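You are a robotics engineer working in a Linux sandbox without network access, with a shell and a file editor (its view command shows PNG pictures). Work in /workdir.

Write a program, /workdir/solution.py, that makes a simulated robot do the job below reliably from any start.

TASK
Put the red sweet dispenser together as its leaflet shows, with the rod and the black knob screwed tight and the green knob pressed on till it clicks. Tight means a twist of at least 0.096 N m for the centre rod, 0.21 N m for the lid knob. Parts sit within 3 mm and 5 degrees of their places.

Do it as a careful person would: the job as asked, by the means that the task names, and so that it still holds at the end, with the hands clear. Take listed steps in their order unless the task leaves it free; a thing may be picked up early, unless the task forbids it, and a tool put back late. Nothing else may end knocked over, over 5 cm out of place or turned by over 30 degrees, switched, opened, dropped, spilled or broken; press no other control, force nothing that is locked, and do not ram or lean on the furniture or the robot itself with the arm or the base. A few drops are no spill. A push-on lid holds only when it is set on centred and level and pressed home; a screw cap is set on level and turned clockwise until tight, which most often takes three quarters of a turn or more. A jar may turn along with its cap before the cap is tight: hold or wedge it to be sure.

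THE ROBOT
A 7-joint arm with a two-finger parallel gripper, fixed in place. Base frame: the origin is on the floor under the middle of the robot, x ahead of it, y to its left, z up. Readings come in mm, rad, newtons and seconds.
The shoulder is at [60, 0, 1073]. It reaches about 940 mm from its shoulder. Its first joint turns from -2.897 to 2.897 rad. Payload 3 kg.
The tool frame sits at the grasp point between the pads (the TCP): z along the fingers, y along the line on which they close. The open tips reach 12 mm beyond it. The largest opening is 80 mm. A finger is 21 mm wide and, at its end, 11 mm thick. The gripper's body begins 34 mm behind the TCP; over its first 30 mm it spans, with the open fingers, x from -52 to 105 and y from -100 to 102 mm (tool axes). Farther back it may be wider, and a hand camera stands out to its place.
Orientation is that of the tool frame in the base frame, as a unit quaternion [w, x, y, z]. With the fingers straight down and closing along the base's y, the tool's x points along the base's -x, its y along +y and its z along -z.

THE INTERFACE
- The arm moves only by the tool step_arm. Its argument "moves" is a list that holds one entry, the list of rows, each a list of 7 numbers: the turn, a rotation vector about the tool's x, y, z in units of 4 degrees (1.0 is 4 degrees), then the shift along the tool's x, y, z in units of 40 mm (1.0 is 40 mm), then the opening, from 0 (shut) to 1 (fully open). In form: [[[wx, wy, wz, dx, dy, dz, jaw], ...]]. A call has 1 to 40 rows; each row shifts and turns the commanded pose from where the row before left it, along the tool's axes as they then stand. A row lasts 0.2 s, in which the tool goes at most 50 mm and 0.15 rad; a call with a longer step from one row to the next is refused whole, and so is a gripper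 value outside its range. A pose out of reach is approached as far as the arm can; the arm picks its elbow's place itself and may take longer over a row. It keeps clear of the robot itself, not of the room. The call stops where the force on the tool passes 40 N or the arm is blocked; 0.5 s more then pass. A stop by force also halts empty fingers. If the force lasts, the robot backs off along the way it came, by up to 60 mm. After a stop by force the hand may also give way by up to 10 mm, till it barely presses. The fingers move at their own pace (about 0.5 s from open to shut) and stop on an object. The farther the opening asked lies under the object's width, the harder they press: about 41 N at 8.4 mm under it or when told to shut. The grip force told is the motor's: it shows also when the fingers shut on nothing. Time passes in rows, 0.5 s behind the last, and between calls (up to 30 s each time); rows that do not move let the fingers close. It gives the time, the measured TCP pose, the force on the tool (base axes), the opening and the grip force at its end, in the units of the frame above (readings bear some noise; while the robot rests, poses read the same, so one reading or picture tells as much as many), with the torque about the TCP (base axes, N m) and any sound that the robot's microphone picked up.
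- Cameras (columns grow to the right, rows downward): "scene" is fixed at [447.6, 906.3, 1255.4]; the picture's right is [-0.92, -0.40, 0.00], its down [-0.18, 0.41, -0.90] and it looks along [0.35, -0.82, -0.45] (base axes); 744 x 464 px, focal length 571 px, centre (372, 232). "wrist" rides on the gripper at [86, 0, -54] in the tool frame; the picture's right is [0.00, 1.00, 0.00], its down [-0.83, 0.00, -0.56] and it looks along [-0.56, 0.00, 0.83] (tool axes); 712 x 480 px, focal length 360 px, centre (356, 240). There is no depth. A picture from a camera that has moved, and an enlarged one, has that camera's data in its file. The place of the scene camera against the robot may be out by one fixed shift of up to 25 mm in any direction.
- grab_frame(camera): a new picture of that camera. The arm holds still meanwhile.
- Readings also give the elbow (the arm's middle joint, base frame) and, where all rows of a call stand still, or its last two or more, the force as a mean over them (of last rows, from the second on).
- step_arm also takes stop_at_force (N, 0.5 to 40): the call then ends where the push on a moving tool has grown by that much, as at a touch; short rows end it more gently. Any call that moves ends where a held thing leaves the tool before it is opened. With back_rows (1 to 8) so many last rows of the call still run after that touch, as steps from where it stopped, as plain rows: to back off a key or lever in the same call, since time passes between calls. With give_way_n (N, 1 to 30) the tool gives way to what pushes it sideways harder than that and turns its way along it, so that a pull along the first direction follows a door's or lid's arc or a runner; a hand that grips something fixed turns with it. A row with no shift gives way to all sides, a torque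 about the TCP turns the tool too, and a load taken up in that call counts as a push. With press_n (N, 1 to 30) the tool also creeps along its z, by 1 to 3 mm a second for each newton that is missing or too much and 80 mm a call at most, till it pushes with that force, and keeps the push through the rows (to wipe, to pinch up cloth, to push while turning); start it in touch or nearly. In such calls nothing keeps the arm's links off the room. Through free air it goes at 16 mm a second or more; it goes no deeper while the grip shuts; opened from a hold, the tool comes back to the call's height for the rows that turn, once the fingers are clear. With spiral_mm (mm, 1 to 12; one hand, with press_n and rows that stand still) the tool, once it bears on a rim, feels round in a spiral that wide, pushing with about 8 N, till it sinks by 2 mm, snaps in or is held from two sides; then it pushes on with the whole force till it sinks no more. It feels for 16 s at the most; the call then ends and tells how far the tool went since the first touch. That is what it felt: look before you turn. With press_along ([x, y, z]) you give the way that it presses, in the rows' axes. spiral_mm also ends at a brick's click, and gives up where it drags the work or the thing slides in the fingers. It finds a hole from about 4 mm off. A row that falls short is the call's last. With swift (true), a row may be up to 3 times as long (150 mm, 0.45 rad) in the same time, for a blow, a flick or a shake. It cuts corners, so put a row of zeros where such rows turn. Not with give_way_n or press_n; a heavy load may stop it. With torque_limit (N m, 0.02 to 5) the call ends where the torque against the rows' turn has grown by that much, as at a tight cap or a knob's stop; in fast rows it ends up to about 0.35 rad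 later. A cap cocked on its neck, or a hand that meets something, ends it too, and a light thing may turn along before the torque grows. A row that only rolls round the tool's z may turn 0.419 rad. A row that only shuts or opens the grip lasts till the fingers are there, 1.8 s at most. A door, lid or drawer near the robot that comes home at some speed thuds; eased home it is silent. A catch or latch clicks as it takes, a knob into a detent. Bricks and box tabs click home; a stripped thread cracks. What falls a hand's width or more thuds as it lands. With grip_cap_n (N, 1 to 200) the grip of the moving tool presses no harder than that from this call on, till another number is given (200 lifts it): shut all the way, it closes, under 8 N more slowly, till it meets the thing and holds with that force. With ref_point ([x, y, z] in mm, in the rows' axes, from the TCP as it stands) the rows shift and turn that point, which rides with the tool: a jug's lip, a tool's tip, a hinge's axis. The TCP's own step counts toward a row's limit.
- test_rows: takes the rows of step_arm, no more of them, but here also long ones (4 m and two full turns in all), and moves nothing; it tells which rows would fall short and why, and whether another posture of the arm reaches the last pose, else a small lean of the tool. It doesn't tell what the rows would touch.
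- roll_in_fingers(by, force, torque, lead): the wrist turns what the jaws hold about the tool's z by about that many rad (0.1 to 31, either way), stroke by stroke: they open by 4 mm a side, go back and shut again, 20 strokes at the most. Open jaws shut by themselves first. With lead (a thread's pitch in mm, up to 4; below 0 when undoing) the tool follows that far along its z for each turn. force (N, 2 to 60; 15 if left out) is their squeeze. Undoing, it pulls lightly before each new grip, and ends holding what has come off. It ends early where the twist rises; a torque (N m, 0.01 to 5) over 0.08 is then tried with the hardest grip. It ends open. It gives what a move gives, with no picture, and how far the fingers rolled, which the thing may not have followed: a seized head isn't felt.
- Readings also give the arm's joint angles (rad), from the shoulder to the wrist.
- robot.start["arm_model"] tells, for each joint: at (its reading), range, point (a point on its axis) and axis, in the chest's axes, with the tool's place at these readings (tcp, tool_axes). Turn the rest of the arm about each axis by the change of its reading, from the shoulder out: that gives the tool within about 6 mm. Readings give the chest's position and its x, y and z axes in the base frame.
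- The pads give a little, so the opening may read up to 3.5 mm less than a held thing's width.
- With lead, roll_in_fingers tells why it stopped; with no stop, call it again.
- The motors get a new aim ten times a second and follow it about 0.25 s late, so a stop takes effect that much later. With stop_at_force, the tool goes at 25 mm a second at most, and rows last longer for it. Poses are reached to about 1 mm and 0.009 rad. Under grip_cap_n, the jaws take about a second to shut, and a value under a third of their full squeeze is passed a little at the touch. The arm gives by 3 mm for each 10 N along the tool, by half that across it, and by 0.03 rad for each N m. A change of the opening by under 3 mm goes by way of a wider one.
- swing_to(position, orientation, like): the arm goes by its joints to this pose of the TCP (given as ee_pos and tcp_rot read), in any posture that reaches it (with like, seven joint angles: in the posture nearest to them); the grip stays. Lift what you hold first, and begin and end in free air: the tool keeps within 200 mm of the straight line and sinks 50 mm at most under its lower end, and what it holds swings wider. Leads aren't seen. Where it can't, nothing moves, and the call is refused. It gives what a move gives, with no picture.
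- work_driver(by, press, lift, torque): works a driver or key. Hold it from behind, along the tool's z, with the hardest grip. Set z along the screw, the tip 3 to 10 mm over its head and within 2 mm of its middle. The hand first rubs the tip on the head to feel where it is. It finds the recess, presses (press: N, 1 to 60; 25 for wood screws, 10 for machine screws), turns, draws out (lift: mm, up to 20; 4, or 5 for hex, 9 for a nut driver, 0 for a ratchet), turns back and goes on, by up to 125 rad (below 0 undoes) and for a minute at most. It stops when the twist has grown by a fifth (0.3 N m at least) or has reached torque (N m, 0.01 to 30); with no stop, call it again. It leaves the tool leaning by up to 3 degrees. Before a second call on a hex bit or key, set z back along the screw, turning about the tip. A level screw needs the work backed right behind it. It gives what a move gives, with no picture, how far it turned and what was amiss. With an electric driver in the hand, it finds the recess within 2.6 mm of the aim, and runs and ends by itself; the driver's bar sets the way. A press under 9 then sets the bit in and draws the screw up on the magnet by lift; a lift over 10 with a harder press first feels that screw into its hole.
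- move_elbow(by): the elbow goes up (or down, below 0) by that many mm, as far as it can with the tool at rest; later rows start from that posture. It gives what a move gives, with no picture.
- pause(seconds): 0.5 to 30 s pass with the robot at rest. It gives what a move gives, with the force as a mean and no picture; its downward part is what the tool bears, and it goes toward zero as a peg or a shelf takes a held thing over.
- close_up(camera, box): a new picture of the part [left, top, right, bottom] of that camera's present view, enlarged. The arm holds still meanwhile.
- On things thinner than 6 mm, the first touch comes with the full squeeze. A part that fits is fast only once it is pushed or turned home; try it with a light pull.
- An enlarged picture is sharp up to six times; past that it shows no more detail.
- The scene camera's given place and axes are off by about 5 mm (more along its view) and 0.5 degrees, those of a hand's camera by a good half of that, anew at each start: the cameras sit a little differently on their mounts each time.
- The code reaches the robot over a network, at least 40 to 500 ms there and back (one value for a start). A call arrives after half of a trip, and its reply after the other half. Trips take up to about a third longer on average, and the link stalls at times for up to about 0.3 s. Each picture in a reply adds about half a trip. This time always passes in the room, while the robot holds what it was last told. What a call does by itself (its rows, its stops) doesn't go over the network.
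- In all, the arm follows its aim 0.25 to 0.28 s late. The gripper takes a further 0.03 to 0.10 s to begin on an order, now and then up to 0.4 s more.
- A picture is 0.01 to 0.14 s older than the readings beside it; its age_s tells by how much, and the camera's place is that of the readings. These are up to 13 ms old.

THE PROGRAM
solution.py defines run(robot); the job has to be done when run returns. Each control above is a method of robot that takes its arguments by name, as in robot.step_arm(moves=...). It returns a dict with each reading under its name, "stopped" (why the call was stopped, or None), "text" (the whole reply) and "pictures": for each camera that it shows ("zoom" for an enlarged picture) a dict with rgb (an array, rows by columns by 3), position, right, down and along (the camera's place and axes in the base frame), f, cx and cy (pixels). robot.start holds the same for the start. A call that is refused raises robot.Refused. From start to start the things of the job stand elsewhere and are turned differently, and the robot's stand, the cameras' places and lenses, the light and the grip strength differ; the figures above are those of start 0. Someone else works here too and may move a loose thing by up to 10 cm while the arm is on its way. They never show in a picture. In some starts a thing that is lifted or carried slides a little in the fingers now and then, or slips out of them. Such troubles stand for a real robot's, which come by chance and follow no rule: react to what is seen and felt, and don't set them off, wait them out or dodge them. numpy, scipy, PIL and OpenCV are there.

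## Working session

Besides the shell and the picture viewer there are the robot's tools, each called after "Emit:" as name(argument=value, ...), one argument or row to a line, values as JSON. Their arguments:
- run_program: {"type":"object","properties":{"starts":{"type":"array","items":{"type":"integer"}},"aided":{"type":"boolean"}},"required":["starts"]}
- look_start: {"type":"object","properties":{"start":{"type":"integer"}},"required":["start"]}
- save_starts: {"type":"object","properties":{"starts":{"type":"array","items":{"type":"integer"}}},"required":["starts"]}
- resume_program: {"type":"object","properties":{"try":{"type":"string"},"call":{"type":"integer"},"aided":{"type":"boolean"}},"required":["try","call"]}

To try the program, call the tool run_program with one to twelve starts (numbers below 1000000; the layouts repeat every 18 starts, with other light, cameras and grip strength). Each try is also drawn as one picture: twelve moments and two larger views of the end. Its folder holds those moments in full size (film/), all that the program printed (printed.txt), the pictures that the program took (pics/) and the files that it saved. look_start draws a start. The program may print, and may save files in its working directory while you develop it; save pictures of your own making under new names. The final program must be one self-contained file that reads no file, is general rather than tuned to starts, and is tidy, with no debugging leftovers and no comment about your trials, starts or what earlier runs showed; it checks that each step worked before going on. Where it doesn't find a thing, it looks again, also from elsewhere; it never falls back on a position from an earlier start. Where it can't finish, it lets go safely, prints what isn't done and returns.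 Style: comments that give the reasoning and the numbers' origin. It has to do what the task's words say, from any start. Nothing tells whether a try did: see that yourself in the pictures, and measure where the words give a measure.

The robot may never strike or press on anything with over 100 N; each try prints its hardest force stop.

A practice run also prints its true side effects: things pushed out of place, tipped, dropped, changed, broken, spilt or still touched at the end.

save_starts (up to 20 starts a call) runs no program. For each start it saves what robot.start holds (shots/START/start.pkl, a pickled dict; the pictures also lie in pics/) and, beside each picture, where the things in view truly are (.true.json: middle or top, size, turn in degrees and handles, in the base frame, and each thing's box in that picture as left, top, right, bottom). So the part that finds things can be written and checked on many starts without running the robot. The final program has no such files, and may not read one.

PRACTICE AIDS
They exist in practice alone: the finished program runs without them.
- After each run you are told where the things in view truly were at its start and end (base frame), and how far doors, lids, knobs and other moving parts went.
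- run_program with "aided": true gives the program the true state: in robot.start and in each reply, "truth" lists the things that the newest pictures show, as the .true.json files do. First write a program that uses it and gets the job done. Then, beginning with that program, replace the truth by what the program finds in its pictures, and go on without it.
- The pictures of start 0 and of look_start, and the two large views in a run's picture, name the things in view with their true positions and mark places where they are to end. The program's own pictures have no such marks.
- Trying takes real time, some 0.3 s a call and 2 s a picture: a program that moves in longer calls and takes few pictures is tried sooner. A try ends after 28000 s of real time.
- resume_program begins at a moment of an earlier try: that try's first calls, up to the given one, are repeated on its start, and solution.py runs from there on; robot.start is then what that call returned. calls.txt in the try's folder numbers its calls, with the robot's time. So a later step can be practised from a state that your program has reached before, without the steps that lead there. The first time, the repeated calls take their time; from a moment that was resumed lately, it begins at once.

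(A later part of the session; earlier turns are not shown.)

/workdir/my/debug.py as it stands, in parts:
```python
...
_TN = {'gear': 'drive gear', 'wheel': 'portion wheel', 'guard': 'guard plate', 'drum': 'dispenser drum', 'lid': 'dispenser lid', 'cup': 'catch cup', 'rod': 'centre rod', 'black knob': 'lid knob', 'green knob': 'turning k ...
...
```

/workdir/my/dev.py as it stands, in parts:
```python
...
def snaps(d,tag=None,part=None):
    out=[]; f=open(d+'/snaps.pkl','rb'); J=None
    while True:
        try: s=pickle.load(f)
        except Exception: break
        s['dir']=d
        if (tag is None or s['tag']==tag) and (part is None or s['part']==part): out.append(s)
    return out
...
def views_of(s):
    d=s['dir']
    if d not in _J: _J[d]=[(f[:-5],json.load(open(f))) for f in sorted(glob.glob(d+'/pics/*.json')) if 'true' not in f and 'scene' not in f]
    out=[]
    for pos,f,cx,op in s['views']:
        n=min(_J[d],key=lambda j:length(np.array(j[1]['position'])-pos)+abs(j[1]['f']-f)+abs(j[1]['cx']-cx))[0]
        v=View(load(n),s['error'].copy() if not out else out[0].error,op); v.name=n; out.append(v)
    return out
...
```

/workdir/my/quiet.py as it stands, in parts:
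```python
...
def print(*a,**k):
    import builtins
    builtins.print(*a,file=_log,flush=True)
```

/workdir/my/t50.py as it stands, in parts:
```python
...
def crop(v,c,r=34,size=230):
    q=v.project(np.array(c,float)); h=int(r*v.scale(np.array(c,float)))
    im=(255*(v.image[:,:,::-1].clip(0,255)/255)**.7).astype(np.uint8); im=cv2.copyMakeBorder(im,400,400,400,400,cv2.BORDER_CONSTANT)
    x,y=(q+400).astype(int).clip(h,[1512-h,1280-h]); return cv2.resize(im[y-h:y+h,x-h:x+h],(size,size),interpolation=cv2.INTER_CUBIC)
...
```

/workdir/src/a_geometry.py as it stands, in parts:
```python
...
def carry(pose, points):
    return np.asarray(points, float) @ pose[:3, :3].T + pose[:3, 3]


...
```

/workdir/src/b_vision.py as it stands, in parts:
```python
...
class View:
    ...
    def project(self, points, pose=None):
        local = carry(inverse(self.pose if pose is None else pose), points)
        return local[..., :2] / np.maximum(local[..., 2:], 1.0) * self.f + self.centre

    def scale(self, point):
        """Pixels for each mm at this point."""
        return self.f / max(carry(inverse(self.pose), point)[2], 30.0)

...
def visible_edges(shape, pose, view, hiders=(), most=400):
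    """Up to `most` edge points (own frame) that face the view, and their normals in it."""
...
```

```bash
cd /workdir && sed -n 301,600p src/f_job.py; cat my/debug.py my/dev.py my/x_drop.py
```

```text
            elif self.load[1] is held and apart(self.site, site) < 2:
                return stroke
        raise Setback("it keeps sliding in the fingers")

    def centre(self, part, place):
        """Brings the foot over this place, 2 mm above the entry.

        Only by shifts: a turn, however small, would leave the hand up to half a degree off.
        """
        for height in (4, 3, 2):
            miss = np.r_[place, part.entry + height] - self.foot()
            self.move(part, [shift(*self.site[:3, :3] @ miss) @ self.arm.aim], 2, stop_at_force=5)
            LOG("  centred", self.foot())

    def lower(self, part, height, step, force):
        """Lowers the foot to this height, or till it bears on something; returns its height."""
        self.move(part, [shift(z=height - self.foot()[2]) @ self.arm.aim], step, stop_at_force=force)
        LOG("  lowered", self.foot(), self.arm.force, bool(self.arm.reply["stopped"]))
        return self.foot()[2]

    def press(self, part, force, rows, **options):
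        """Pushes straight down, however the hand leans; returns the foot's height."""
        self.move(part, [self.arm.aim], rest=rows, press_n=force,
                  press_along=(-self.arm.aim[2, :3]).tolist(), **options)
        LOG("  press", force, options, self.foot(), self.arm.force, self.arm.reply["moment"], self.arm.reply["stopped"], EXTRA(self.arm.reply))
        return self.foot()[2]

    def ease(self, part):
        """Takes the push off."""
        self.move(part, [shift(z=GIVE * max(self.arm.force[2], 0)) @ self.arm.aim], 1)

    def find_snag(self, part):
        """Lifts the part off what it bears on; returns the level direction from its axis to that.

        The place follows from how the force and the torque on the tool change.
        """
        arm = self.arm
        self.press(part, 3.5, 6)
        tool, foot = arm.pose[:3, 3], carry(arm.pose, self.load[1][:3, 3])
        force, moment = arm.force, np.array(arm.reply["moment"])
        self.move(part, [shift(z=4) @ arm.aim], 2, rest=3)
        force, moment = force - arm.force, 1000 * (moment - arm.reply["moment"])
        snag = tool + np.cross(force, moment) / max(force @ force, 1)
        snag += force * (foot - snag)[2] / max(force[2], 1)
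        LOG("  snag", force, (self.site[:3, :3].T @ (snag - foot)).round(), self.foot())
        return unit((self.site[:3, :3].T @ (snag - foot))[:2])

    def is_down(self, part):
        return self.foot()[2] < part.seat[2, 3] + 1.8

    def slide_on(self, part):
        """For the parts that chamfers guide over the post or the rod."""
        depth = part.seat[2, 3]
        self.centre(part, part.seat[:2, 3])
        self.lower(part, depth - 2, 1.5, 5)
        for options in ({}, {}, {"spiral_mm": 3}):
            if part.shape is GUARD and self.foot()[2] < depth + 5:
                self.clear_keys(part)
            if not self.is_down(part):
                self.press(part, 8, 12, **options)
        return self.is_down(part)

    def clear_keys(self, part):
        """Two keys, 3 mm high, leave the guard 4 degrees each way: it is turned off the one it is on."""
        for _ in range(4):
            if not self.is_down(part):
                side = np.sign(self.find_snag(part)[1])
                axis = shift(*carry(self.arm.pose, self.load[1][:3, 3]))
                self.move(part, [axis @ turn(z=side * 4 * DEG) @ inverse(axis) @ self.arm.aim], 2, 0.02)
                self.lower(part, part.seat[2, 3] - 2, 0.8, 4)

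    def sink_drum(self, part):
        """Its recess has half a mm of play and no chamfer: a ring of places is tried round it.

        Once it is well inside, it settles level by itself when it is let go.
        """
        depth = part.seat[2, 3]
        for place in [(0, 0)] + [0.9 * np.array([np.cos(a), np.sin(a)]) for a in np.arange(5) * 144 * DEG]:
            self.centre(part, place)
            if self.lower(part, depth - 2, 0.6, 3) < depth + 4:
                if not self.is_down(part):
                    self.press(part, 6, 8)
                return True
        return False

    def stand_cup(self, part):
        """The chute overhangs its place by 1.5 mm, so it goes down in front, within the ring's play."""
        place, depth = part.seat[:2, 3], part.seat[2, 3]
        self.centre(part, place - (1.5, 0))
        if self.lower(part, depth + 1, 1, 4) < depth + 3:
            self.move(part, [shift(*self.site[:3, :2] @ (place - self.foot()[:2])) @ self.arm.aim], 1,
                      stop_at_force=3)
            self.lower(part, depth - 2, 0.6, 3)
        return self.is_down(part)

    def snap_on(self, part):
        """Presses till the click and no harder, since a hard push also pries it sideways."""
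        arm = self.arm
        arm.heard = ""
        self.centre(part, part.seat[:2, 3])
        self.lower(part, part.seat[2, 3] - 3, 0.8, 5)
        for force, options in [(8, {}), (12, {"spiral_mm": 3}), (20, {})]:
            if "snap" not in arm.heard:
                self.press(part, force, 8, **options)
        return "snap" in arm.heard.split("pop")[-1]

    def start_thread(self, part, stroke):
        """Turns the part onto its stud in one stroke, then tries it with a light pull."""
        arm = self.arm
        self.centre(part, part.seat[:2, 3])
        self.lower(part, part.thread - 4, 0.8, 4)
        if self.press(part, 4, 6) > part.thread + 2.5:      # it stands on the stud's end
            if self.press(part, 5, 8, spiral_mm=3) > part.thread + 2.5:
                return False
        axis = shift(*carry(arm.pose, self.load[1][:3, 3]))
        stroke = min(stroke, ROLL_LIMITS[1] - 0.3 - arm.reply["joint angles"][6])
        turned = [axis @ shift(z=-PITCH * a / 2 / np.pi) @ turn(z=-a) @ inverse(axis) @ arm.aim
                  for a in np.linspace(0, stroke, 38)[1:]]
        self.move(part, turned, turn_step=0.145, press_n=4, press_along=(-arm.aim[2, :3]).tolist())
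        LOG("  stroke", stroke, self.foot(), arm.force, arm.reply["stopped"], arm.reply["moment"])
        self.ease(part)
        start = arm.aim
        fast = not self.move(part, [shift(z=5) @ start], 0.4, stop_at_force=3)
        LOG("  pull", self.foot(), arm.force, fast)
        if fast:
            self.move(part, [start], 1)
        return fast

    def tighten(self, part):
        """Rolls the started part in the upright hand till the twist is reached."""
        arm = self.arm
        axis = carry(inverse(self.site) @ arm.pose, self.load[1][:3, 3])
        arm.grip(part.width + 12)
        self.places[part.shape], self.load = self.site @ shift(*axis), None
        arm.follow([self.site @ shift(*axis + (part.floor + 13) * UP)
                    @ hand(heading(inverse(self.site) @ arm.aim @ DOWN))], 2)
        for _ in range(6):
            arm.take(arm.robot.roll_in_fingers(by=31, force=15, torque=part.torque, lead=PITCH))
            arm.jaw = arm.width / 80
            LOG("  roll", show(inverse(self.site) @ arm.pose @ DOWN), arm.reply["stopped"], EXTRA(arm.reply), arm.reply["time"])
            if "rose to the torque" in (arm.reply["stopped"] or ""):
                return
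            if arm.width < part.width / 2:
                raise Setback("it fell off its thread")
        raise Setback("it doesn't get tight")

    def insert(self, part):
        """Puts the held part in, lifting it off and looking anew where it doesn't go."""
        way_in = {DRUM: self.sink_drum, GREEN_KNOB: self.snap_on, CUP: self.stand_cup}
        for attempt in range(3):
            if attempt:
                self.check_load(part)
                self.recover_dispenser()
            stroke = self.bring(part)
            if part.torque:
                if self.start_thread(part, stroke):
                    return self.tighten(part)
            elif way_in.get(part.shape, self.slide_on)(part):
                return self.ease(part)
            LOG("  AGAIN")
            if not self.lift(part, part.entry + 10 - self.foot()[2]):       # it has caught after all
                return self.tighten(part) if part.torque else None
        raise Setback("it doesn't go in")

    def is_seated(self, part):
        """Looks whether the part sits within 2.5 mm and 4.5 degrees, if need be from other sides."""
        shape = part.shape
        self.places[shape] = self.site @ part.seat
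        views = [self.arm.look()]
        for attempt in range(2):
            if attempt:
                self.recover_dispenser()
                views.append(self.look_at(shape, self.site @ part.seat, views, margin=60))
            else:
                self.track_dispenser(views)
            seat, hiders = self.site @ part.seat, self.hiders(shape)
            SNAP(self, "seated", part, views, seat)
            pose = fit(shape, seat, views, spread(shape, FREE / 2), hiders, (3, 2, 1.5, 1, 0.8, 0.6))
            score = match(shape, pose, views, slack=0.7, hiders=hiders)[0]
            LOG("seated", part.name, round(score, 2), show(inverse(seat) @ pose), TRUE(part, pose), self.arm.reply["time"])
            rise = (carry(pose, shape.hull) - carry(seat, shape.hull))[:, 2]
            if (score > part.sure + 0.1 and apart(pose, seat) < 2.5 and abs(rise).max() < 3
                    and length(rotvec(inverse(seat) @ pose)) < 4.5 * DEG):
                del self.places[shape]
                return True
        return False

    # ---- the steps

    def free_hand(self, part):
        """Brings the hand back to free air, empty."""
        arm = self.arm
        if self.load and self.holds(part):
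            return self.set_down(part)
        if self.load:       # what slipped out is sought below the hand
            self.places[part.shape] = nearest_rest(part.shape, arm.pose @ self.load[1], self.site[2, 3])
            self.load = None
        if clearance([arm.aim], self.bulk(), self.things(), np.inf)[0] < 10:
            self.release(part)

    def move_aside(self, part):
        """Stands the part upright on a free spot, or at least brings it nearer to that."""
        pose = self.places[part.shape]
        cost, tool = self.choose_grip(part, pose, self.best_parking)
        if cost < CRAMPED + 4 * tilt(pose) + 6 * (tilt(pose) > 1):
            self.take_hold(part, tool)
        else:
            self.take_hold(part, *self.cramped_grip(part, pose))
        if not self.lift(part, 40):
            self.release(part)
            raise Setback("it doesn't come up")
        self.set_down(part)
        self.moved.append(part)

    def put_in(self, part):
        """A part that leans, lies, or can't well be gripped as its seat needs, is stood elsewhere first."""
        pose = self.locate(part)
        cost, tool = self.choose_grip(part, pose, self.best_seating) if tilt(pose) < 6 * DEG else (np.inf, None)
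        if tool is None or cost > CRAMPED + 1 + 2 * self.moved.count(part):
            self.move_aside(part)
            raise Setback("it can't be gripped as its seat needs")
        self.take_hold(part, tool)
        if self.lift(part, 40):
            self.insert(part)
        elif part.torque and length(self.foot()[:2]) < 3:       # it is on its thread already
            self.tighten(part)
        self.release(part)
        if not self.is_seated(part):
            raise Setback("it isn't in its place")
        self.fitted.append(part)

    def shut_in(self, part):
        """Whether the dispenser, once it is tall, may keep the hand from the part."""
        if part.shape not in self.places:
            return True
        before = PARTS[:PARTS.index(part)]
        then = Job(self.arm)
        then.fitted = before
        then.places = {shape: pose for shape, pose in self.places.items()
                       if all(shape is not p.shape for p in before)}
        pose = self.places[part.shape]
        # Its radius, 59 mm, and the reach of the hand or the forearm's plate, 135 mm, come to under 220 mm.
        return apart(pose, self.site) < 220 and then.choose_grip(part, pose, then.best_parking)[0] > CRAMPED

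    def fetch_out(self, part):
        self.locate(part)
        if self.shut_in(part):
            self.move_aside(part)

    def persist(self, step, part, attempts):
        """Does the step; after a setback it frees the hand and begins anew from what it sees."""
        for _ in range(attempts):
            try:
                if self.load:
                    self.free_hand(part)
                return step(part)
            except Setback as setback:
                LOG("SETBACK", part.name, setback, self.arm.width, show(inverse(self.site) @ self.arm.pose)[:3], self.arm.reply["time"])
                trouble = setback
                with suppress(Setback):
                    self.free_hand(part)
        raise Setback(f"{part.name}: {trouble}")

    def work(self):
        first = self.find_dispenser()
        self.find_furniture([first])
        self.measure_dispenser()
        views = [first] + self.survey()
        self.find_furniture(views)
        LOG("furniture", show(inverse(self.site) @ self.places[TABLE]), LEAFLET in self.places and show(inverse(self.site) @ self.places[LEAFLET]))
        self.note_all(views)
        for k, part in enumerate(PARTS):
            if part.shape is ROD:       # from here on the dispenser is tall
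                for later in filter(self.shut_in, PARTS[k + 1:]):
                    # Should this fail, the part gets another chance in its turn.
                    with suppress(Setback):
                        self.persist(self.fetch_out, later, 3)
            self.persist(self.put_in, part, 10)

    def withdraw(self):
        """Ends with the hand empty and well clear."""
        for part in PARTS:
            if self.load and self.load[0] is part.shape:
                # With no place for it, it is let down onto whatever is below.
                self.arm.follow([shift(z=-300) @ self.arm.aim], 4, stop_at_force=3)
                self.release(part)
        if BASE in self.places:
            with suppress(Setback):
                self.go(overview(bearing(self.site[:3, 3])))


def run(robot):
    job = Job(Arm(robot))
    try:
        job.work()
        print("The dispenser is put together.")
    except (Setback, robot.Refused) as trouble:
        print(f"Not done: {', '.join(p.name for p in PARTS if p not in job.fitted)} ({trouble}).")
    job.withdraw()


np.set_printoptions(precision=2, suppress=True, linewidth=200, legacy="1.25")
_log = open("log.txt", "w")
def LOG(*a): print(*a, file=_log, flush=True)
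def show(T): return np.r_[T[:3, 3], rotvec(T) / DEG]
def EXTRA(r): return [l[:150] for l in r['text'].split('\n') if l.split(':')[0] not in ('time','ee_pos','tcp_rot','force','moment','grip_width','grip_force','joint angles','elbow','chest position','chest axes','mean force','truth','stops so far','elbow') and not l.startswith(('joints allow','stopped'))]
NAMES = {p.shape: p.name for p in PARTS} | {BOARD: "board"}
import pickle as _pickle
_snaps = open("snaps.pkl", "wb")
_truth = {}
_TN = {'gear': 'drive gear', 'wheel': 'portion wheel', 'guard': 'guard plate', 'drum': 'dispenser drum', 'lid': 'dispenser lid', 'cup': 'catch cup', 'rod': 'centre rod', 'black knob': 'lid knob', 'green knob': 'turning knob'}
_H = {'gear': 20, 'wheel': 26, 'guard': 15, 'drum': 110, 'lid': 24, 'cup': 34, 'rod': 127.5, 'black knob': 20, 'green knob': 24}
_View_init = View.__init__
def _init(self, picture, error, opening=None):
    _View_init(self, picture, error, opening)
    self.key = (np.array(picture["position"]), picture["f"], picture["cx"], opening)
View.__init__ = _init
class _Spy:
    def __init__(self, robot): self._r = robot; self.start = robot.start; self.Refused = robot.Refused; self.n = 0
    def __getattr__(self, name):
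        def call(**k):
            r = getattr(self._r, name)(**k); self.n += 1
            if name == "step_arm" and "press_n" in k and not _truth.get("_said"): LOG("keys", list(r)); _truth["_said"] = 1
            if r.get("pictures") and r.get("truth"):
                _s = _truth.get('_said'); _truth.clear(); _truth['_said'] = _s; t = r["truth"]; t = t.get("things", t) if isinstance(t, dict) else t
                _truth.update({x["name"]: x for x in t if isinstance(x, dict) and "name" in x})
            if any(w in r["text"].lower() for w in ("sound", "heard", "thud", "click", "crack")) or (r.get("stopped") and "changed by as much" not in r["stopped"]):
                LOG("    [%d %s]" % (self.n, name), r.get("stopped"), EXTRA(r))
            return r
        return call
def TRUE(part, pose, axes=np.eye(4)):
    t = _truth.get(_TN[part.name])
    if not t: return "-"
    mid = carry(pose, (-12 * (part.shape is GUARD), 0, _H[part.name] / 2))
    return "true" + str((axes[:3, :3].T @ (np.array(t["centre"]) - mid)).round(1)) + (" tilt %s" % t["tilt"] if t.get("tilt") else "")
def SNAP(job, tag, part, views, pose):
    _pickle.dump(dict(tag=tag, part=part and part.name, views=[v.key for v in views], pose=pose, error=job.arm.error.copy(), tool=job.arm.pose,
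        places={NAMES.get(s, "base" if s is BASE else "table" if s is TABLE else "leaflet" if s is LEAFLET else "shelving"): p for s, p in job.places.items()},
        fitted=[p.name for p in job.fitted], load=job.load and job.load[1], truth=dict(_truth), call=job.arm.robot.n), _snaps); _snaps.flush()
_run = run
def run(robot):
    _run(_Spy(robot))
import glob,sys,os,json
for _f in sorted(glob.glob('/workdir/src/*.py')): exec(compile(open(_f).read(),_f,'exec'))
np.set_printoptions(precision=2,suppress=True,linewidth=170)
def load(p):
    p=p[:-4] if p.endswith('.png') else p
    d=json.load(open(p+'.json')); d={k:(np.array(v) if isinstance(v,list) else v) for k,v in d.items()}
    d['rgb']=cv2.imread(p+'.png')[:,:,::-1].copy(); return d
def overlay(view,things,k=1,hiders=(),mask=True):
    im=cv2.resize(view.image[:,:,::-1],None,fx=k,fy=k,interpolation=cv2.INTER_CUBIC).clip(0,255)
    im=(255*(im/255)**.65).astype(np.uint8)
    if mask:
        cs,_=cv2.findContours(cv2.resize(view.free,None,fx=k,fy=k,interpolation=cv2.INTER_NEAREST),cv2.RETR_LIST,cv2.CHAIN_APPROX_NONE); cv2.drawContours(im,cs,-1,(255,0,255),1)
    for sh,T in things:
        p,n=visible_edges(sh,T,view,hiders,200)
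        for q in view.project(carry(T,p)):
            if abs(q).max()<3000: cv2.circle(im,(int(((q[0]+.5)*k-.5)*16),int(((q[1]+.5)*k-.5)*16)),13,(255,255,0),-1,cv2.LINE_AA,4)
    return im
def montage(ims,cols,out='/workdir/my/t1.png',w=620):
    ims=[cv2.resize(i,(w,int(w*480/712)),interpolation=cv2.INTER_AREA) for i in ims]
    while len(ims)%cols: ims.append(ims[0]*0)
    cv2.imwrite(out,np.vstack([np.hstack(ims[i:i+cols]) for i in range(0,len(ims),cols)]))
def show(T): return np.r_[T[:3,3],rotvec(T)/DEG]
def resid(shape_edges,base_shape,T,views,w=0.8,hiders=()):
    """per-curve radial / vertical correction"""
    for e in shape_edges:
        sh=Shape(edges=[e],tubes=base_shape.tubes,boxes=base_shape.boxes,opaque=base_shape.opaque); A=[];b=[];W=[];N=0
        for v in views:
            p,t=sh.edges(carry(inverse(T),v.eye),9999)
            if not len(p): continue
            s=v.shows(carry(T,p))
            for o,oT in hiders: s&=~o.hides(carry(inverse(oT)@T,p),carry(inverse(oT),v.eye))
            p,t=p[s],t[s]
            if len(p)<3: continue
            n=v.normals(carry(T,p),t@T[:3,:3].T); at=v.project(carry(T,p)); sc=v.scale(T[:3,3])
            m,wt=nearest_edges(v,at,n,max(1.5,w*sc)); out=np.cross(t,UP)
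            A.append(np.array([((v.project(carry(T,p+d))-at)*n).sum(1) for d in (out,UP,np.array([1,0,0]),np.array([0,1,0]))]).T/sc); b.append(m/sc); W.append(wt); N+=len(p)
        if not A: continue
        A,b,W=np.vstack(A),np.concatenate(b),np.concatenate(W); x=np.zeros(4)
        for i in range(10):
            ww=W/(1+((b-A@x)/.2)**2)**2; x=np.linalg.solve((A.T*ww)@A+.3*np.eye(4),(A.T*ww)@b)
        print('  curve',e[0][0],'dr,dz,dx,dy',x,'mad %.2f'%np.median(abs(b-A@x)),'w %.2f'%W.mean(),N)
_B={0:(694,81,-90),2:(363,477,-45),9:(544,81,-90),14:(644,31,-90)}
_P={0:(838,-143,-83),1:(699,-182,-77),2:(620,339,-46),3:(437,-602,-134),4:(742,157,-48),5:(551,454,-53),6:(605,397,-42),7:(634,397,-44),8:(552,294,-45),9:(633,-155,-90),10:(633,351,-54),11:(610,377,-20),12:(591,423,-41),13:(620,357,-55),14:(738,-230,-85),15:(503,419,-59),16:(537,500,-45),17:(317,-466,-125)}
def truth(i):
    t={}
    for f in glob.glob(f'/workdir/shots/{i}/pics/*.true.json'):
        for x in json.load(open(f))['things']: t[x['name']]=x
    b=_B.get(i) or (*t['dispenser base']['centre'][:2],t['dispenser base']['yaw'])
    out={'site':shift(b[0],b[1],740)@turn(z=(b[2]+90)*DEG)@shift(39.5,23.5),'peg board':shift(*_P[i][:2],740)@turn(z=_P[i][2]*DEG)}
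    for n,x in t.items():
        if n not in('dispenser base','peg board'):
            T=shift(*x['centre'][:2],x['foot_top_z'][0])@turn(z=(x['yaw']+90)*DEG)
            out[n]=T@shift(12) if n=='guard plate' else T
    return out
def stage1(i,err):
    d='/workdir/runs/%s_start%d/'%('010' if i<9 else '011',i)
    F=sorted(glob.glob(d+'pics/*_wrist.png'))[1:]
    return [View(load(f),err,80) for f in F]
def resid2(curves,solid,items,w=0.8,dof=(1,1,0,0)):
    """items: (pose, view, hiders); per-curve correction over all of them"""
    for e in curves:
        sh=Shape(edges=[e],tubes=solid.tubes,boxes=solid.boxes,opaque=solid.opaque); A=[];b=[];W=[]
        for T,v,hiders in items:
            p,t=sh.edges(carry(inverse(T),v.eye),9999)
            if not len(p): continue
            s=v.shows(carry(T,p))
            for o,oT in hiders: s&=~o.hides(carry(inverse(oT)@T,p),carry(inverse(oT),v.eye))
            p,t=p[s],t[s]
            if len(p)<3: continue
            n=v.normals(carry(T,p),t@T[:3,:3].T); at=v.project(carry(T,p)); sc=v.scale(T[:3,3])
            m,wt=nearest_edges(v,at,n,max(1.5,w*sc)); out=np.cross(t,UP)
            A.append(np.array([((v.project(carry(T,p+d))-at)*n).sum(1) for d in (out,UP,np.array([1,0,0]),np.array([0,1,0]))]).T/sc*dof); b.append(m/sc); W.append(wt)
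        if not A: continue
        A,b,W=np.vstack(A),np.concatenate(b),np.concatenate(W); x=np.zeros(4)
        for i in range(10):
            ww=W/(1+((b-A@x)/.25)**2)**2; x=np.linalg.solve((A.T*ww)@A+.3*np.eye(4),(A.T*ww)@b)
        print('  curve',e[0][0],'dr,dz,dx,dy',x,'mad %.2f'%np.median(abs(b-A@x)),'w %.2f'%W.mean(),len(W))
LOG=print
NAMES = {p.shape: p.name for p in PARTS} | {BOARD: "board"}
TNAMES={'drive gear':GEAR,'portion wheel':WHEEL,'guard plate':GUARD,'dispenser drum':DRUM,'dispenser lid':LID,'catch cup':CUP,'centre rod':ROD,'lid knob':BLACK_KNOB,'turning knob':GREEN_KNOB,'peg board':BOARD}
np.set_printoptions(legacy='1.25')
import pickle
SNAP=lambda *a:None; TRUE=lambda *a:''
SHAPES={v:k for k,v in NAMES.items()}|{'base':BASE,'table':TABLE,'leaflet':LEAFLET,'shelving':SHELVING}
PART={p.name:p for p in PARTS}
def snaps(d,tag=None,part=None):
    out=[]; f=open(d+'/snaps.pkl','rb'); J=None
    while True:
        try: s=pickle.load(f)
        except Exception: break
        s['dir']=d
        if (tag is None or s['tag']==tag) and (part is None or s['part']==part): out.append(s)
    return out
_J={}
def views_of(s):
    d=s['dir']
    if d not in _J: _J[d]=[(f[:-5],json.load(open(f))) for f in sorted(glob.glob(d+'/pics/*.json')) if 'true' not in f and 'scene' not in f]
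    out=[]
    for pos,f,cx,op in s['views']:
        n=min(_J[d],key=lambda j:length(np.array(j[1]['position'])-pos)+abs(j[1]['f']-f)+abs(j[1]['cx']-cx))[0]
        v=View(load(n),s['error'].copy() if not out else out[0].error,op); v.name=n; out.append(v)
    return out
def job_of(s):
    class A: pass
    a=A(); a.pose=a.aim=s['tool']; a.error=s['error']; J=Job(a)
    J.places={SHAPES[k]:v for k,v in s['places'].items()}; J.fitted=[PART[n] for n in s['fitted']]
    J.load=None if s['load'] is None else (PART[s['part']].shape,s['load']); return J


def _practice(robot):
    """Lets parts fall from a leaning hand over a free spot, and stands them up again."""
    J = Job(Arm(robot)); arm = J.arm
    rng = np.random.default_rng(int(abs(robot.start["pictures"]["wrist"]["f"]) * 1000 + robot.start["ee_pos"][0] * 10))
    first = J.find_dispenser(); J.find_furniture([first]); J.measure_dispenser()
    views = [first] + J.survey(); J.find_furniture(views); J.note_all(views)
    P = {p.name: p for p in PARTS}
    names = ["black knob", "green knob", "rod", "cup"]; rng.shuffle(names)
    def drop(part):
        pose = J.locate(part)
        cost, tool = J.choose_grip(part, pose, J.best_parking)
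        if tool is None: raise KeyError
        J.take_hold(part, tool); J.lift(part, 40)
        cost, stand = J.best_parking(part, inverse(J.load[1]))
        for _ in range(50):
            lean = rng.uniform(25, 60) * DEG * rng.choice([-1, 1])
            goal = shift(z=rng.uniform(50, 160)) @ stand @ inverse(J.load[1]) @ turn(y=lean)
            if clearance([goal], J.bulk(), J.things())[0] > 15: break
        J.go(goal); arm.grip(80); arm.follow([arm.aim], rest=5); arm.grip(0)
        LOG("DROPPED", part.name, round(lean / DEG), show(inverse(J.site) @ arm.pose)[:3], arm.reply["time"])
        J.free_hand(part)
    def stand(part):
        pose = J.locate(part)
        if tilt(pose) > 6 * DEG:
            J.move_aside(part); raise Setback("stood")
    for name in names:
        part = P[name]
        try:
            J.persist(drop, part, 3); J.persist(stand, part, 7)
            t = _truth.get(_TN[name], {})
            LOG("RESULT", name, "upright", t.get("tilt", 0), arm.reply["time"]); print(name, "upright; true tilt", t.get("tilt", 0), round(arm.reply["time"]))
        except KeyError:
            print(name, "skipped")
        except Setback as e:
            LOG("RESULT", name, "FAILED", e); print(name, "FAILED", e, round(arm.reply["time"]))
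    J.withdraw()


def run(robot):
    _practice(_Spy(robot))
```

```bash
cd /workdir && cat my/t50.py my/t51.py my/brief.sh; ls runs | tail -40; ls runs/025_start36
```

```text
exec(open('my/t47.py').read().split("if __name__=='__main__':\n  for d")[0])
def crop(v,c,r=34,size=230):
    q=v.project(np.array(c,float)); h=int(r*v.scale(np.array(c,float)))
    im=(255*(v.image[:,:,::-1].clip(0,255)/255)**.7).astype(np.uint8); im=cv2.copyMakeBorder(im,400,400,400,400,cv2.BORDER_CONSTANT)
    x,y=(q+400).astype(int).clip(h,[1512-h,1280-h]); return cv2.resize(im[y-h:y+h,x-h:x+h],(size,size),interpolation=cv2.INTER_CUBIC)
if __name__=='__main__':
  tiles=[]
  for d in sorted(glob.glob('runs/025_*')):
    for name in ('black knob','green knob'):
        seen=set()
        for s in snaps(d,'inspect',name):
            t=s['truth'].get(_TN[name])
            if not t or t.get('tilt',0)<30 or t['centre'][2]<700 or length(carry(s['pose'],PART[name].shape.middle)-t['centre'])>40: continue
            key=round(t['tilt']/30)
            if key in seen: continue
            seen.add(key)
            for v in views_of(s):
                im=crop(v,t['centre']); cv2.putText(im,'%s t%d e%d'%(d[-2:],t['tilt'],tilt(s['pose'])/DEG),(3,16),0,.55,(0,255,255),1); tiles.append(im)
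  while len(tiles)%8: tiles.append(tiles[0]*0)
  cv2.imwrite('my/t1.png',np.vstack([np.hstack(tiles[i:i+8]) for i in range(0,len(tiles),8)])); print(len(tiles)); print(t)
exec(open('my/t47.py').read().split("if __name__=='__main__':\n  for d")[0])
def brightness(view,points):
    return view.image.mean(2).take(view.pixels(points)[0])
for d in sys.argv[1:]:
    for name in ('black knob','green knob'):
        part=PART[name]; shape=part.shape; n=0
        for s in snaps(d,'inspect',name):
            t=s['truth'].get(_TN[name])
            if not t or t['centre'][2]<700 or length(carry(s['pose'],shape.middle)-t['centre'])>40: continue
            n+=1
            if n>4: break
            J=job_of(s); V=views_of(s); H=J.hiders(shape)
            sc=match(shape,s['pose'],V,slack=0.7,hiders=H)[0]; t0=time.time()
            s2,p2=J.any_attitude(shape,s['pose'],V); dt=time.time()-t0
            p=p2 if s2>sc+0.03 else s['pose']
            out=[]
            for v in V:
                for e in (p,flipped(shape,p)):
                    f=-unit(v.eye-e[:3,3])@e[:3,2]
                    if f>0.1:
                        ring=carry(e,arc(9,0.6)[0]); mid=carry(e,arc(1.5,0.6)[0])
                        out.append('f%.2f r%.2f v%d'%(f,np.median(brightness(v,mid))/np.percentile(brightness(v,ring),25),(v.shows(mid)&unhidden(mid,v.eye,H)).all()))
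            print(d[-2:],name[:5],'true',t.get('tilt',0),'was %.2f t%d'%(sc,tilt(s['pose'])/DEG),'any %.2f t%d'%(s2,tilt(p2)/DEG),'err',length(carry(p,shape.middle)-t['centre']).round(1),out,round(dt,1))
# usage: brief.sh dir from-pattern [n]
sed -n "/$2/,\$p" $1/log.txt | grep -vE "^  free|likeliest (board|gear|wheel|guard|lid|drum)" | cut -c1-${4:-170} | head -${3:-40}
019_start0
019_start1
019_start11
019_start12
019_start14
019_start15
019_start16
019_start2
019_start4
019_start6
019_start8
019_start9
020_start14
021_start14
022_start9
023_start9
024_start20
024_start21
024_start23
024_start24
024_start25
024_start28
024_start29
024_start31
024_start32
024_start33
024_start34
024_start35
025_start36
025_start37
025_start38
025_start39
025_start40
025_start41
025_start44
025_start45
025_start46
025_start48
025_start49
025_start53
calls.txt
film
film.png
log.txt
pics
printed.txt
snaps.pkl
solution.py
```

```bash
cd /workdir && for d in runs/025_*; do echo "== $d"; cat $d/printed.txt | head -8; done; cat my/t34.py
```

```text
== runs/025_start36
green knob upright; true tilt 90 128
black knob upright; true tilt 0 304
rod upright; true tilt 0 433
cup upright; true tilt 0 486
== runs/025_start37
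green knob upright; true tilt 90 145
black knob upright; true tilt 0 219
cup upright; true tilt 0 377
rod FAILED rod: it isn't where it was 1323
== runs/025_start38
black knob upright; true tilt 0 337
green knob upright; true tilt 180 391
rod FAILED rod: stood 912
cup FAILED cup: no grip suits it 1128
== runs/025_start39
green knob upright; true tilt 180 133
rod FAILED rod: no grip suits it 342
cup upright; true tilt 0 401
black knob upright; true tilt 0 522
== runs/025_start40
green knob FAILED green knob: no grip suits it 291
cup upright; true tilt 0 663
black knob upright; true tilt 90 805
rod skipped
== runs/025_start41
cup upright; true tilt 0 158
rod FAILED rod: it isn't where it was 1032
black knob skipped
green knob upright; true tilt 180 1252
== runs/025_start44
cup FAILED cup: there is no place to put it down 240
green knob FAILED green knob: no grip suits it 448
rod upright; true tilt 0 588
black knob FAILED black knob: no grip suits it 943
== runs/025_start45
cup FAILED cup: it isn't to be seen 1652
black knob upright; true tilt 180 1721
rod upright; true tilt 0 1817
green knob FAILED green knob: no grip suits it 2010
== runs/025_start46
black knob upright; true tilt 85 119
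cup upright; true tilt 0 163
green knob FAILED green knob: it isn't to be seen 1289
rod upright; true tilt 0 1418
== runs/025_start48
cup upright; true tilt 0 138
green knob upright; true tilt 0 423
black knob upright; true tilt 180 479
rod FAILED rod: it isn't to be seen 2021
== runs/025_start49
black knob FAILED black knob: no grip suits it 278
green knob FAILED green knob: it isn't to be seen 1480
cup upright; true tilt 0 1660
rod upright; true tilt 0 2109
== runs/025_start53
rod upright; true tilt 0 244
green knob upright; true tilt 180 444
black knob upright; true tilt 0 697
cup FAILED cup: it isn't where it was 2643
exec(open('my/dev.py').read())
import time
LOG=lambda *a: None
class A: pass
def world(i):
    t=truth(i); a=A(); a.width=80; a.jaw=1; J=Job(a); site=t['site']
    J.places={BASE:site,TABLE:site@shift(86,-18),SHELVING:site@shift(86,-18),LEAFLET:site@pickle.load(open("my/leaflets.pkl","rb"))[i]}
    for n,sh in TNAMES.items():
        if n in t: J.places[sh]=t[n]
    a.aim=a.pose=overview(bearing(site[:3,3])); return J
if __name__=='__main__':
  for i in map(int,sys.argv[1].split(',')):
    J=world(i); out=[]; t0=time.time()
    for k,p in enumerate(PARTS):
        if p.shape is ROD: out.append('shut:%s'%[q.name for q in PARTS[k+1:] if J.shut_in(q)])
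        if p.shape in J.places:
            pose=J.places[p.shape]; c,tool=J.choose_grip(p,pose,J.best_seating)
            if tool is None:
                c,tool=J.choose_grip(p,pose,J.best_parking); out.append('%s PARK %.1f'%(p.name[:3],c))
            else:
                g=inverse(pose)@tool; c2,seat,st=J.best_seating(p,g)
                w=route(J.arm.aim,raised(tool,HOVER),hand_points(80),J.things())
                J.load=(p.shape,inverse(g)); del J.places[p.shape]; J.arm.width=p.width; J.arm.jaw=0
                hv=shift(*(-6 if p.shape is CUP else 0)*J.site[:3,0]+(p.entry-p.seat[2,3]+10)*UP)@seat@g
                w2=route(shift(z=40)@tool,hv,J.bulk(),J.things()); J.load=None; J.arm.width=80; J.arm.jaw=1; J.arm.aim=raised(seat@g,HOVER)
                out.append('%s %.1f/%d%s%s%s'%(p.name[:3],c,round(polar(tool)[4]/DEG),' y%d r%.0f'%(polar(hv)[3]/DEG,clearance([seat@g],hand_points(p.width+8)[:len(HAND)],J.things())[0]) if k>6 else '',' NOWAY1'*(w is None),' NOWAY2'*(w2 is None)))
            J.places.pop(p.shape,None)
        else: out.append(p.name[:3]+' ?')
        J.fitted.append(p)
    print(i,'; '.join(out),round(time.time()-t0))
```

```bash
cd /workdir && export OMP_NUM_THREADS=1 OPENBLAS_NUM_THREADS=1; cat my/t47.py | head -30; for n in 36 37 40 46; do echo == $n; grep -nE "DROPPED|inspect|likeliest (green|black)|RESULT|free" runs/025_start$n/log.txt | grep -A8 -E "DROPPED (green|black)" | cut -c1-220 | head -24; done
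```

```text
exec(open('my/t34.py').read().split("if __name__")[0])
_TN = {'gear': 'drive gear', 'wheel': 'portion wheel', 'guard': 'guard plate', 'drum': 'dispenser drum', 'lid': 'dispenser lid', 'cup': 'catch cup', 'rod': 'centre rod', 'black knob': 'lid knob', 'green knob': 'turning knob'}
_H = {'gear': 20, 'wheel': 26, 'guard': 15, 'drum': 110, 'lid': 24, 'cup': 34, 'rod': 127.5, 'black knob': 20, 'green knob': 24}
def tr(s,part,pose,axes):
    t=s['truth'].get(_TN[part.name])
    if not t: return None,None
    mid=carry(pose,(-12*(part.shape is GUARD),0,_H[part.name]/2))
    return (axes[:3,:3].T@(np.array(t['centre'])-mid)).round(1), t.get('tilt',0)
if __name__=='__main__':
  for d in sys.argv[2:]:
    for name in sys.argv[1].split(','):
      part=PART[name]; prev=None
      for k,s in enumerate(snaps(d,'load',name)):
        J=job_of(s); V=views_of(s); J.holds=lambda p:True; J.arm.look=lambda *a:V[0]
        was=J.load[1]; lifted=s['pose'][2,3]>760 and not (name=='rod' and s['pose'][2,3]<756)
        out=[]; LOG=lambda *a: out.append(a[1])
        J.check_load(part,lifted)
        e0,t0=tr(s,part,s['pose'],s['tool']); e1,_=tr(s,part,s['tool']@J.load[1],s['tool'])
        if e0 is not None and (length(e0)>2.5 or J.load[1] is not was): print(d[5:],name,k,int(lifted),out[0],'err before',e0,'after',e1 if J.load[1] is not was else '-','tilt true',t0,'est',round(tilt(s['tool']@J.load[1])/DEG))
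== 36
20:DROPPED green knob -26 [   4.34 -299.99  108.24] 120.2
21:  likeliest green knob [(0.72, [-62.0, -326.0, 0.0], 0), (0.68, [-62.0, -326.0, 23.0], 180), (0.67, [-48.0, -330.0, 17.0], 90)]
22:  free [ -61.33 -326.62    1.89   -0.23   -3.93   -0.26]
23:  free [ -60.92 -330.61   19.65    0.18  161.04    1.39]
24:inspect green knob 0.0 0.51 [ -61.97 -326.59    0.  ] 0 true[ 1.1 -0.5  4.7] tilt 90
25:RESULT green knob upright 90 128.0
26:  likeliest black knob [(0.96, [120.0, -91.0, 0.0], 0), (0.41, [133.0, -82.0, 0.0], 0), (0.41, [133.0, -82.0, 0.0], 0)]
27:  free [119.77 -91.39   0.14   0.14  -0.1   -0.26]
28:inspect black knob 0.96 0.91 [119.81 -91.45   0.  ] 0 true[-0.6 -0.4 -0.3]
33:DROPPED black knob -42 [-115.04 -139.44  101.83] 178.6
34:  likeliest black knob [(0.8, [-56.0, -46.0, 15.0], 90), (0.74, [-96.0, -244.0, 0.0], 0), (0.73, [-96.0, -244.0, 0.0], 0)]
35:  free [-54.76 -46.5   13.17  90.45  50.16 -93.21]
36:  free [-64.62 -62.3   13.58 -46.23  83.16  44.7 ]
37:inspect black knob 0.0 0.82 [-54.9  -46.76  15.  ] 90 true[-0.4  0.2 -0.3] tilt 90
53:  likeliest black knob [(0.96, [-112.0, -100.0, 0.0], 0), (0.51, [-99.0, -230.0, 0.0], 0), (0.48, [-97.0, -231.0, 0.0], 0)]
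54:  free [-112.21 -100.02   -0.08    0.08   -0.01    0.03]
55:inspect black knob 0.94 0.92 [-112.23 -100.05    0.  ] 0 true[-0.6 -0.8 -0.3]
56:RESULT black knob upright 0 303.8
== 37
20:DROPPED green knob 26 [ 48.06 300.46 141.93] 138.6
21:  likeliest green knob [(0.83, [-67.0, 253.0, 23.0], 180), (0.65, [-80.0, 255.0, 17.0], 90), (0.58, [-75.0, 248.0, 17.0], 90)]
22:  free [ -71.23  250.53   21.13   -0.11 -179.      1.7 ]
23:  free [-69.9  248.62  -1.66 -15.42   4.06 119.76]
24:inspect green knob 0.0 0.65 [-71.36 250.38   0.  ] 0 true[0.  1.1 4.7] tilt 90
25:RESULT green knob upright 90 145.0
26:  likeliest black knob [(0.93, [72.0, -385.0, 0.0], 0), (0.93, [72.0, -385.0, 0.0], 0)]
27:  free [  72.88 -385.34   -0.5     0.25   -0.19   -0.07]
28:inspect black knob 0.94 0.91 [  72.87 -385.15    0.  ] 0 true[-0.  -0.6 -0.3]
33:DROPPED black knob -42 [ 48.69 300.2   68.32] 211.3
34:  likeliest black knob [(0.95, [86.0, 306.0, 0.0], 0), (0.94, [86.0, 306.0, 0.0], 0), (0.46, [-74.0, 352.0, 0.0], 0)]
35:  free [ 86.37 306.28  -0.21  -0.25  -0.02  -0.07]
36:inspect black knob 0.02 0.92 [ 86.32 306.25   0.  ] 0 true[ 0.4  0.  -0.3]
37:RESULT black knob upright 0 219.2
39:  free [-159.17 -209.79    0.02   -0.08    0.08   -0.07]
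40:inspect cup 0.93 0.86 [-159.16 -209.74    0.  ] 0 true[ 0.2 -0.7 -0.3]
46:DROPPED cup -26 [-111.83 -179.79  140.6 ] 255.3
48:  free [   8.88 -236.47   -1.9    -0.37   -1.02   -0.07]
== 40
20:DROPPED green knob 42 [284.69 291.05 156.8 ] 137.2
21:  likeliest green knob [(0.87, [322.0, 238.0, 17.0], 90), (0.87, [322.0, 237.0, 17.0], 90), (0.73, [319.0, 244.0, 0.0], 0)]
22:  free [321.41 237.16  18.06 -97.53  48.57  94.14]
23:  free [323.71 236.74  14.23 -94.95  51.08  91.83]
24:inspect green knob 0.0 0.81 [322.03 237.52  17.  ] 90 true[ 2.4  1.2 -0.4] tilt 84
28:  likeliest green knob [(0.66, [319.0, 242.0, 0.0], 0), (0.65, [320.0, 244.0, 0.0], 0), (0.37, [332.0, 241.0, 0.0], 0)]
29:  free [322.72 237.69  17.08 -96.87  47.06  95.88]
30:  free [321.33 236.65  17.13 -91.86  51.3   91.86]
31:inspect green knob 0.9 0.77 [322.51 237.52  17.  ] 90 true[ 2.1  0.7 -0.4] tilt 84
--
160:DROPPED black knob -59 [-110.55 -104.84  151.49] 698.0
161:  likeliest black knob [(0.29, [-32.0, -77.0, 15.0], 90), (0.28, [-61.0, -78.0, 15.0], 90), (0.28, [-39.0, -65.0, 15.0], 90)]
162:  free [ -33.06  -70.83   14.23  123.56   10.15 -121.36]
163:  free [-44.96 -82.56  11.17   2.33  61.29   4.03]
164:inspect black knob 0.0 0.34 [-44.96 -82.56  11.17] 61 true[-212.3   49.1   -1.3] tilt 90
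165:  likeliest black knob [(0.32, [-48.0, -42.0, 15.0], 90), (0.31, [-36.0, -52.0, 15.0], 90), (0.09, [-39.0, -68.0, 0.0], 0)]
166:  free [ -27.43  -72.32   15.03  119.17   11.16 -123.79]
167:  free [-39.96 -73.17   6.12   3.46  62.78  -7.21]
168:inspect black knob 0.29 0.15 [-27.46 -72.52  15.  ] 90 true[-205.4   43.9   -0.4] tilt 90
== 46
20:DROPPED black knob 31 [-111.61  290.89  104.17] 113.5
21:  likeliest black knob [(0.78, [38.0, 262.0, 0.0], 0), (0.57, [-73.0, 165.0, 0.0], 0), (0.55, [-74.0, 165.0, 18.0], 180)]
22:  free [ 38.27 261.12   0.67  -2.79  -3.59 -44.87]
23:  free [ 45.85 261.25  -4.15 -34.41  10.11 147.69]
24:inspect black knob 0.0 0.52 [ 38.   262.08   0.  ] 0 true[ -30.8 -469.4 -734.7] tilt 85
25:RESULT black knob upright 85 119.4
27:  free [-115.13 -298.16    0.31    0.19    0.35  -44.9 ]
28:inspect cup 0.95 0.86 [-114.76 -298.28    0.  ] 0 true[-0.1  0.4  0.3]
34:DROPPED cup -33 [ -83.32 -302.5   179.73] 154.5
--
47:DROPPED green knob 26 [-111.8   290.67  137.52] 195.7
48:  likeliest green knob []
49:  free [-113.85  289.18    0.05   -0.04    0.04   13.06]
50:  free [-113.68  289.14   -0.02   -0.01    0.08  -44.9 ]
51:inspect green knob 0.0 0.0 [-113.82  289.19    0.  ] 0 true[  309.9 -1545.4  -739.7] tilt 180
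52:  likeliest green knob []
53:  free [-113.94  289.1    -0.03    0.01   -0.     13.06]
54:  free [-113.96  289.12   -0.01    0.     -0.04  -44.9 ]
55:inspect green knob 0.0 0.0 [-113.93  289.09    0.  ] 0 true[  309.9 -1545.3  -739.7] tilt 180
```

```bash
cd /workdir && export OMP_NUM_THREADS=1 OPENBLAS_NUM_THREADS=1; cat > my/t52.py <<'E'
exec(open('my/t50.py').read().split("if __name__=='__main__':\n  tiles")[0])
tiles=[]
def ov(v,sh,T,c,r=34,size=300):
    q=v.project(np.array(c,float)); h=int(r*v.scale(np.array(c,float)))
    k=size/(2*h)
    im=crop(v,c,r,size)
    x,y=(q+400).astype(int).clip(h,[1512-h,1280-h])
    p,n=visible_edges(sh,T,v,(),120)
    for a in v.project(carry(T,p)):
        a=(a+400-(x-h,y-h)+.5)*k
        cv2.circle(im,(int(a[0]),int(a[1])),1,(0,0,255),-1)
    return im
for d,name,k in [(36,'green knob',1),(37,'green knob',1),(46,'black knob',1),(40,'green knob',1)]:
    s=snaps('runs/025_start%d'%d,'inspect',name)[k]; t=s['truth'][_TN[name]]; sh=PART[name].shape
    print(t)
    for v in views_of(s):
        c=carry(s['pose'],sh.middle)
        tiles+= [crop(v,c,34,300), ov(v,sh,s['pose'],c)]
cv2.imwrite('my/t1.png',np.vstack([np.hstack(tiles[i:i+4]) for i in range(0,len(tiles),4)]))
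E
timeout 300 python3 -u my/t52.py
```

```text
{'name': 'turning knob', 'centre': [674.0, -222.0, 757.0], 'size': [34.0, 34.0, 24.0], 'yaw': 157.0, 'tilt': 90, 'foot_top_z': [733.0, 780.0]}
{'name': 'turning knob', 'centre': [561.0, 307.0, 757.0], 'size': [34.0, 34.0, 24.0], 'yaw': -121.0, 'tilt': 90, 'foot_top_z': [733.0, 780.0]}
{'name': 'lid knob', 'centre': [220.0, 229.0, 15.0], 'size': [30.0, 30.0, 20.0], 'yaw': 30.0, 'tilt': 85, 'foot_top_z': [-6.0, 35.0]}
{'name': 'turning knob', 'centre': [566.0, 637.0, 757.0], 'size': [34.0, 34.0, 24.0], 'yaw': 67.0, 'tilt': 84, 'foot_top_z': [734.0, 780.0]}
```

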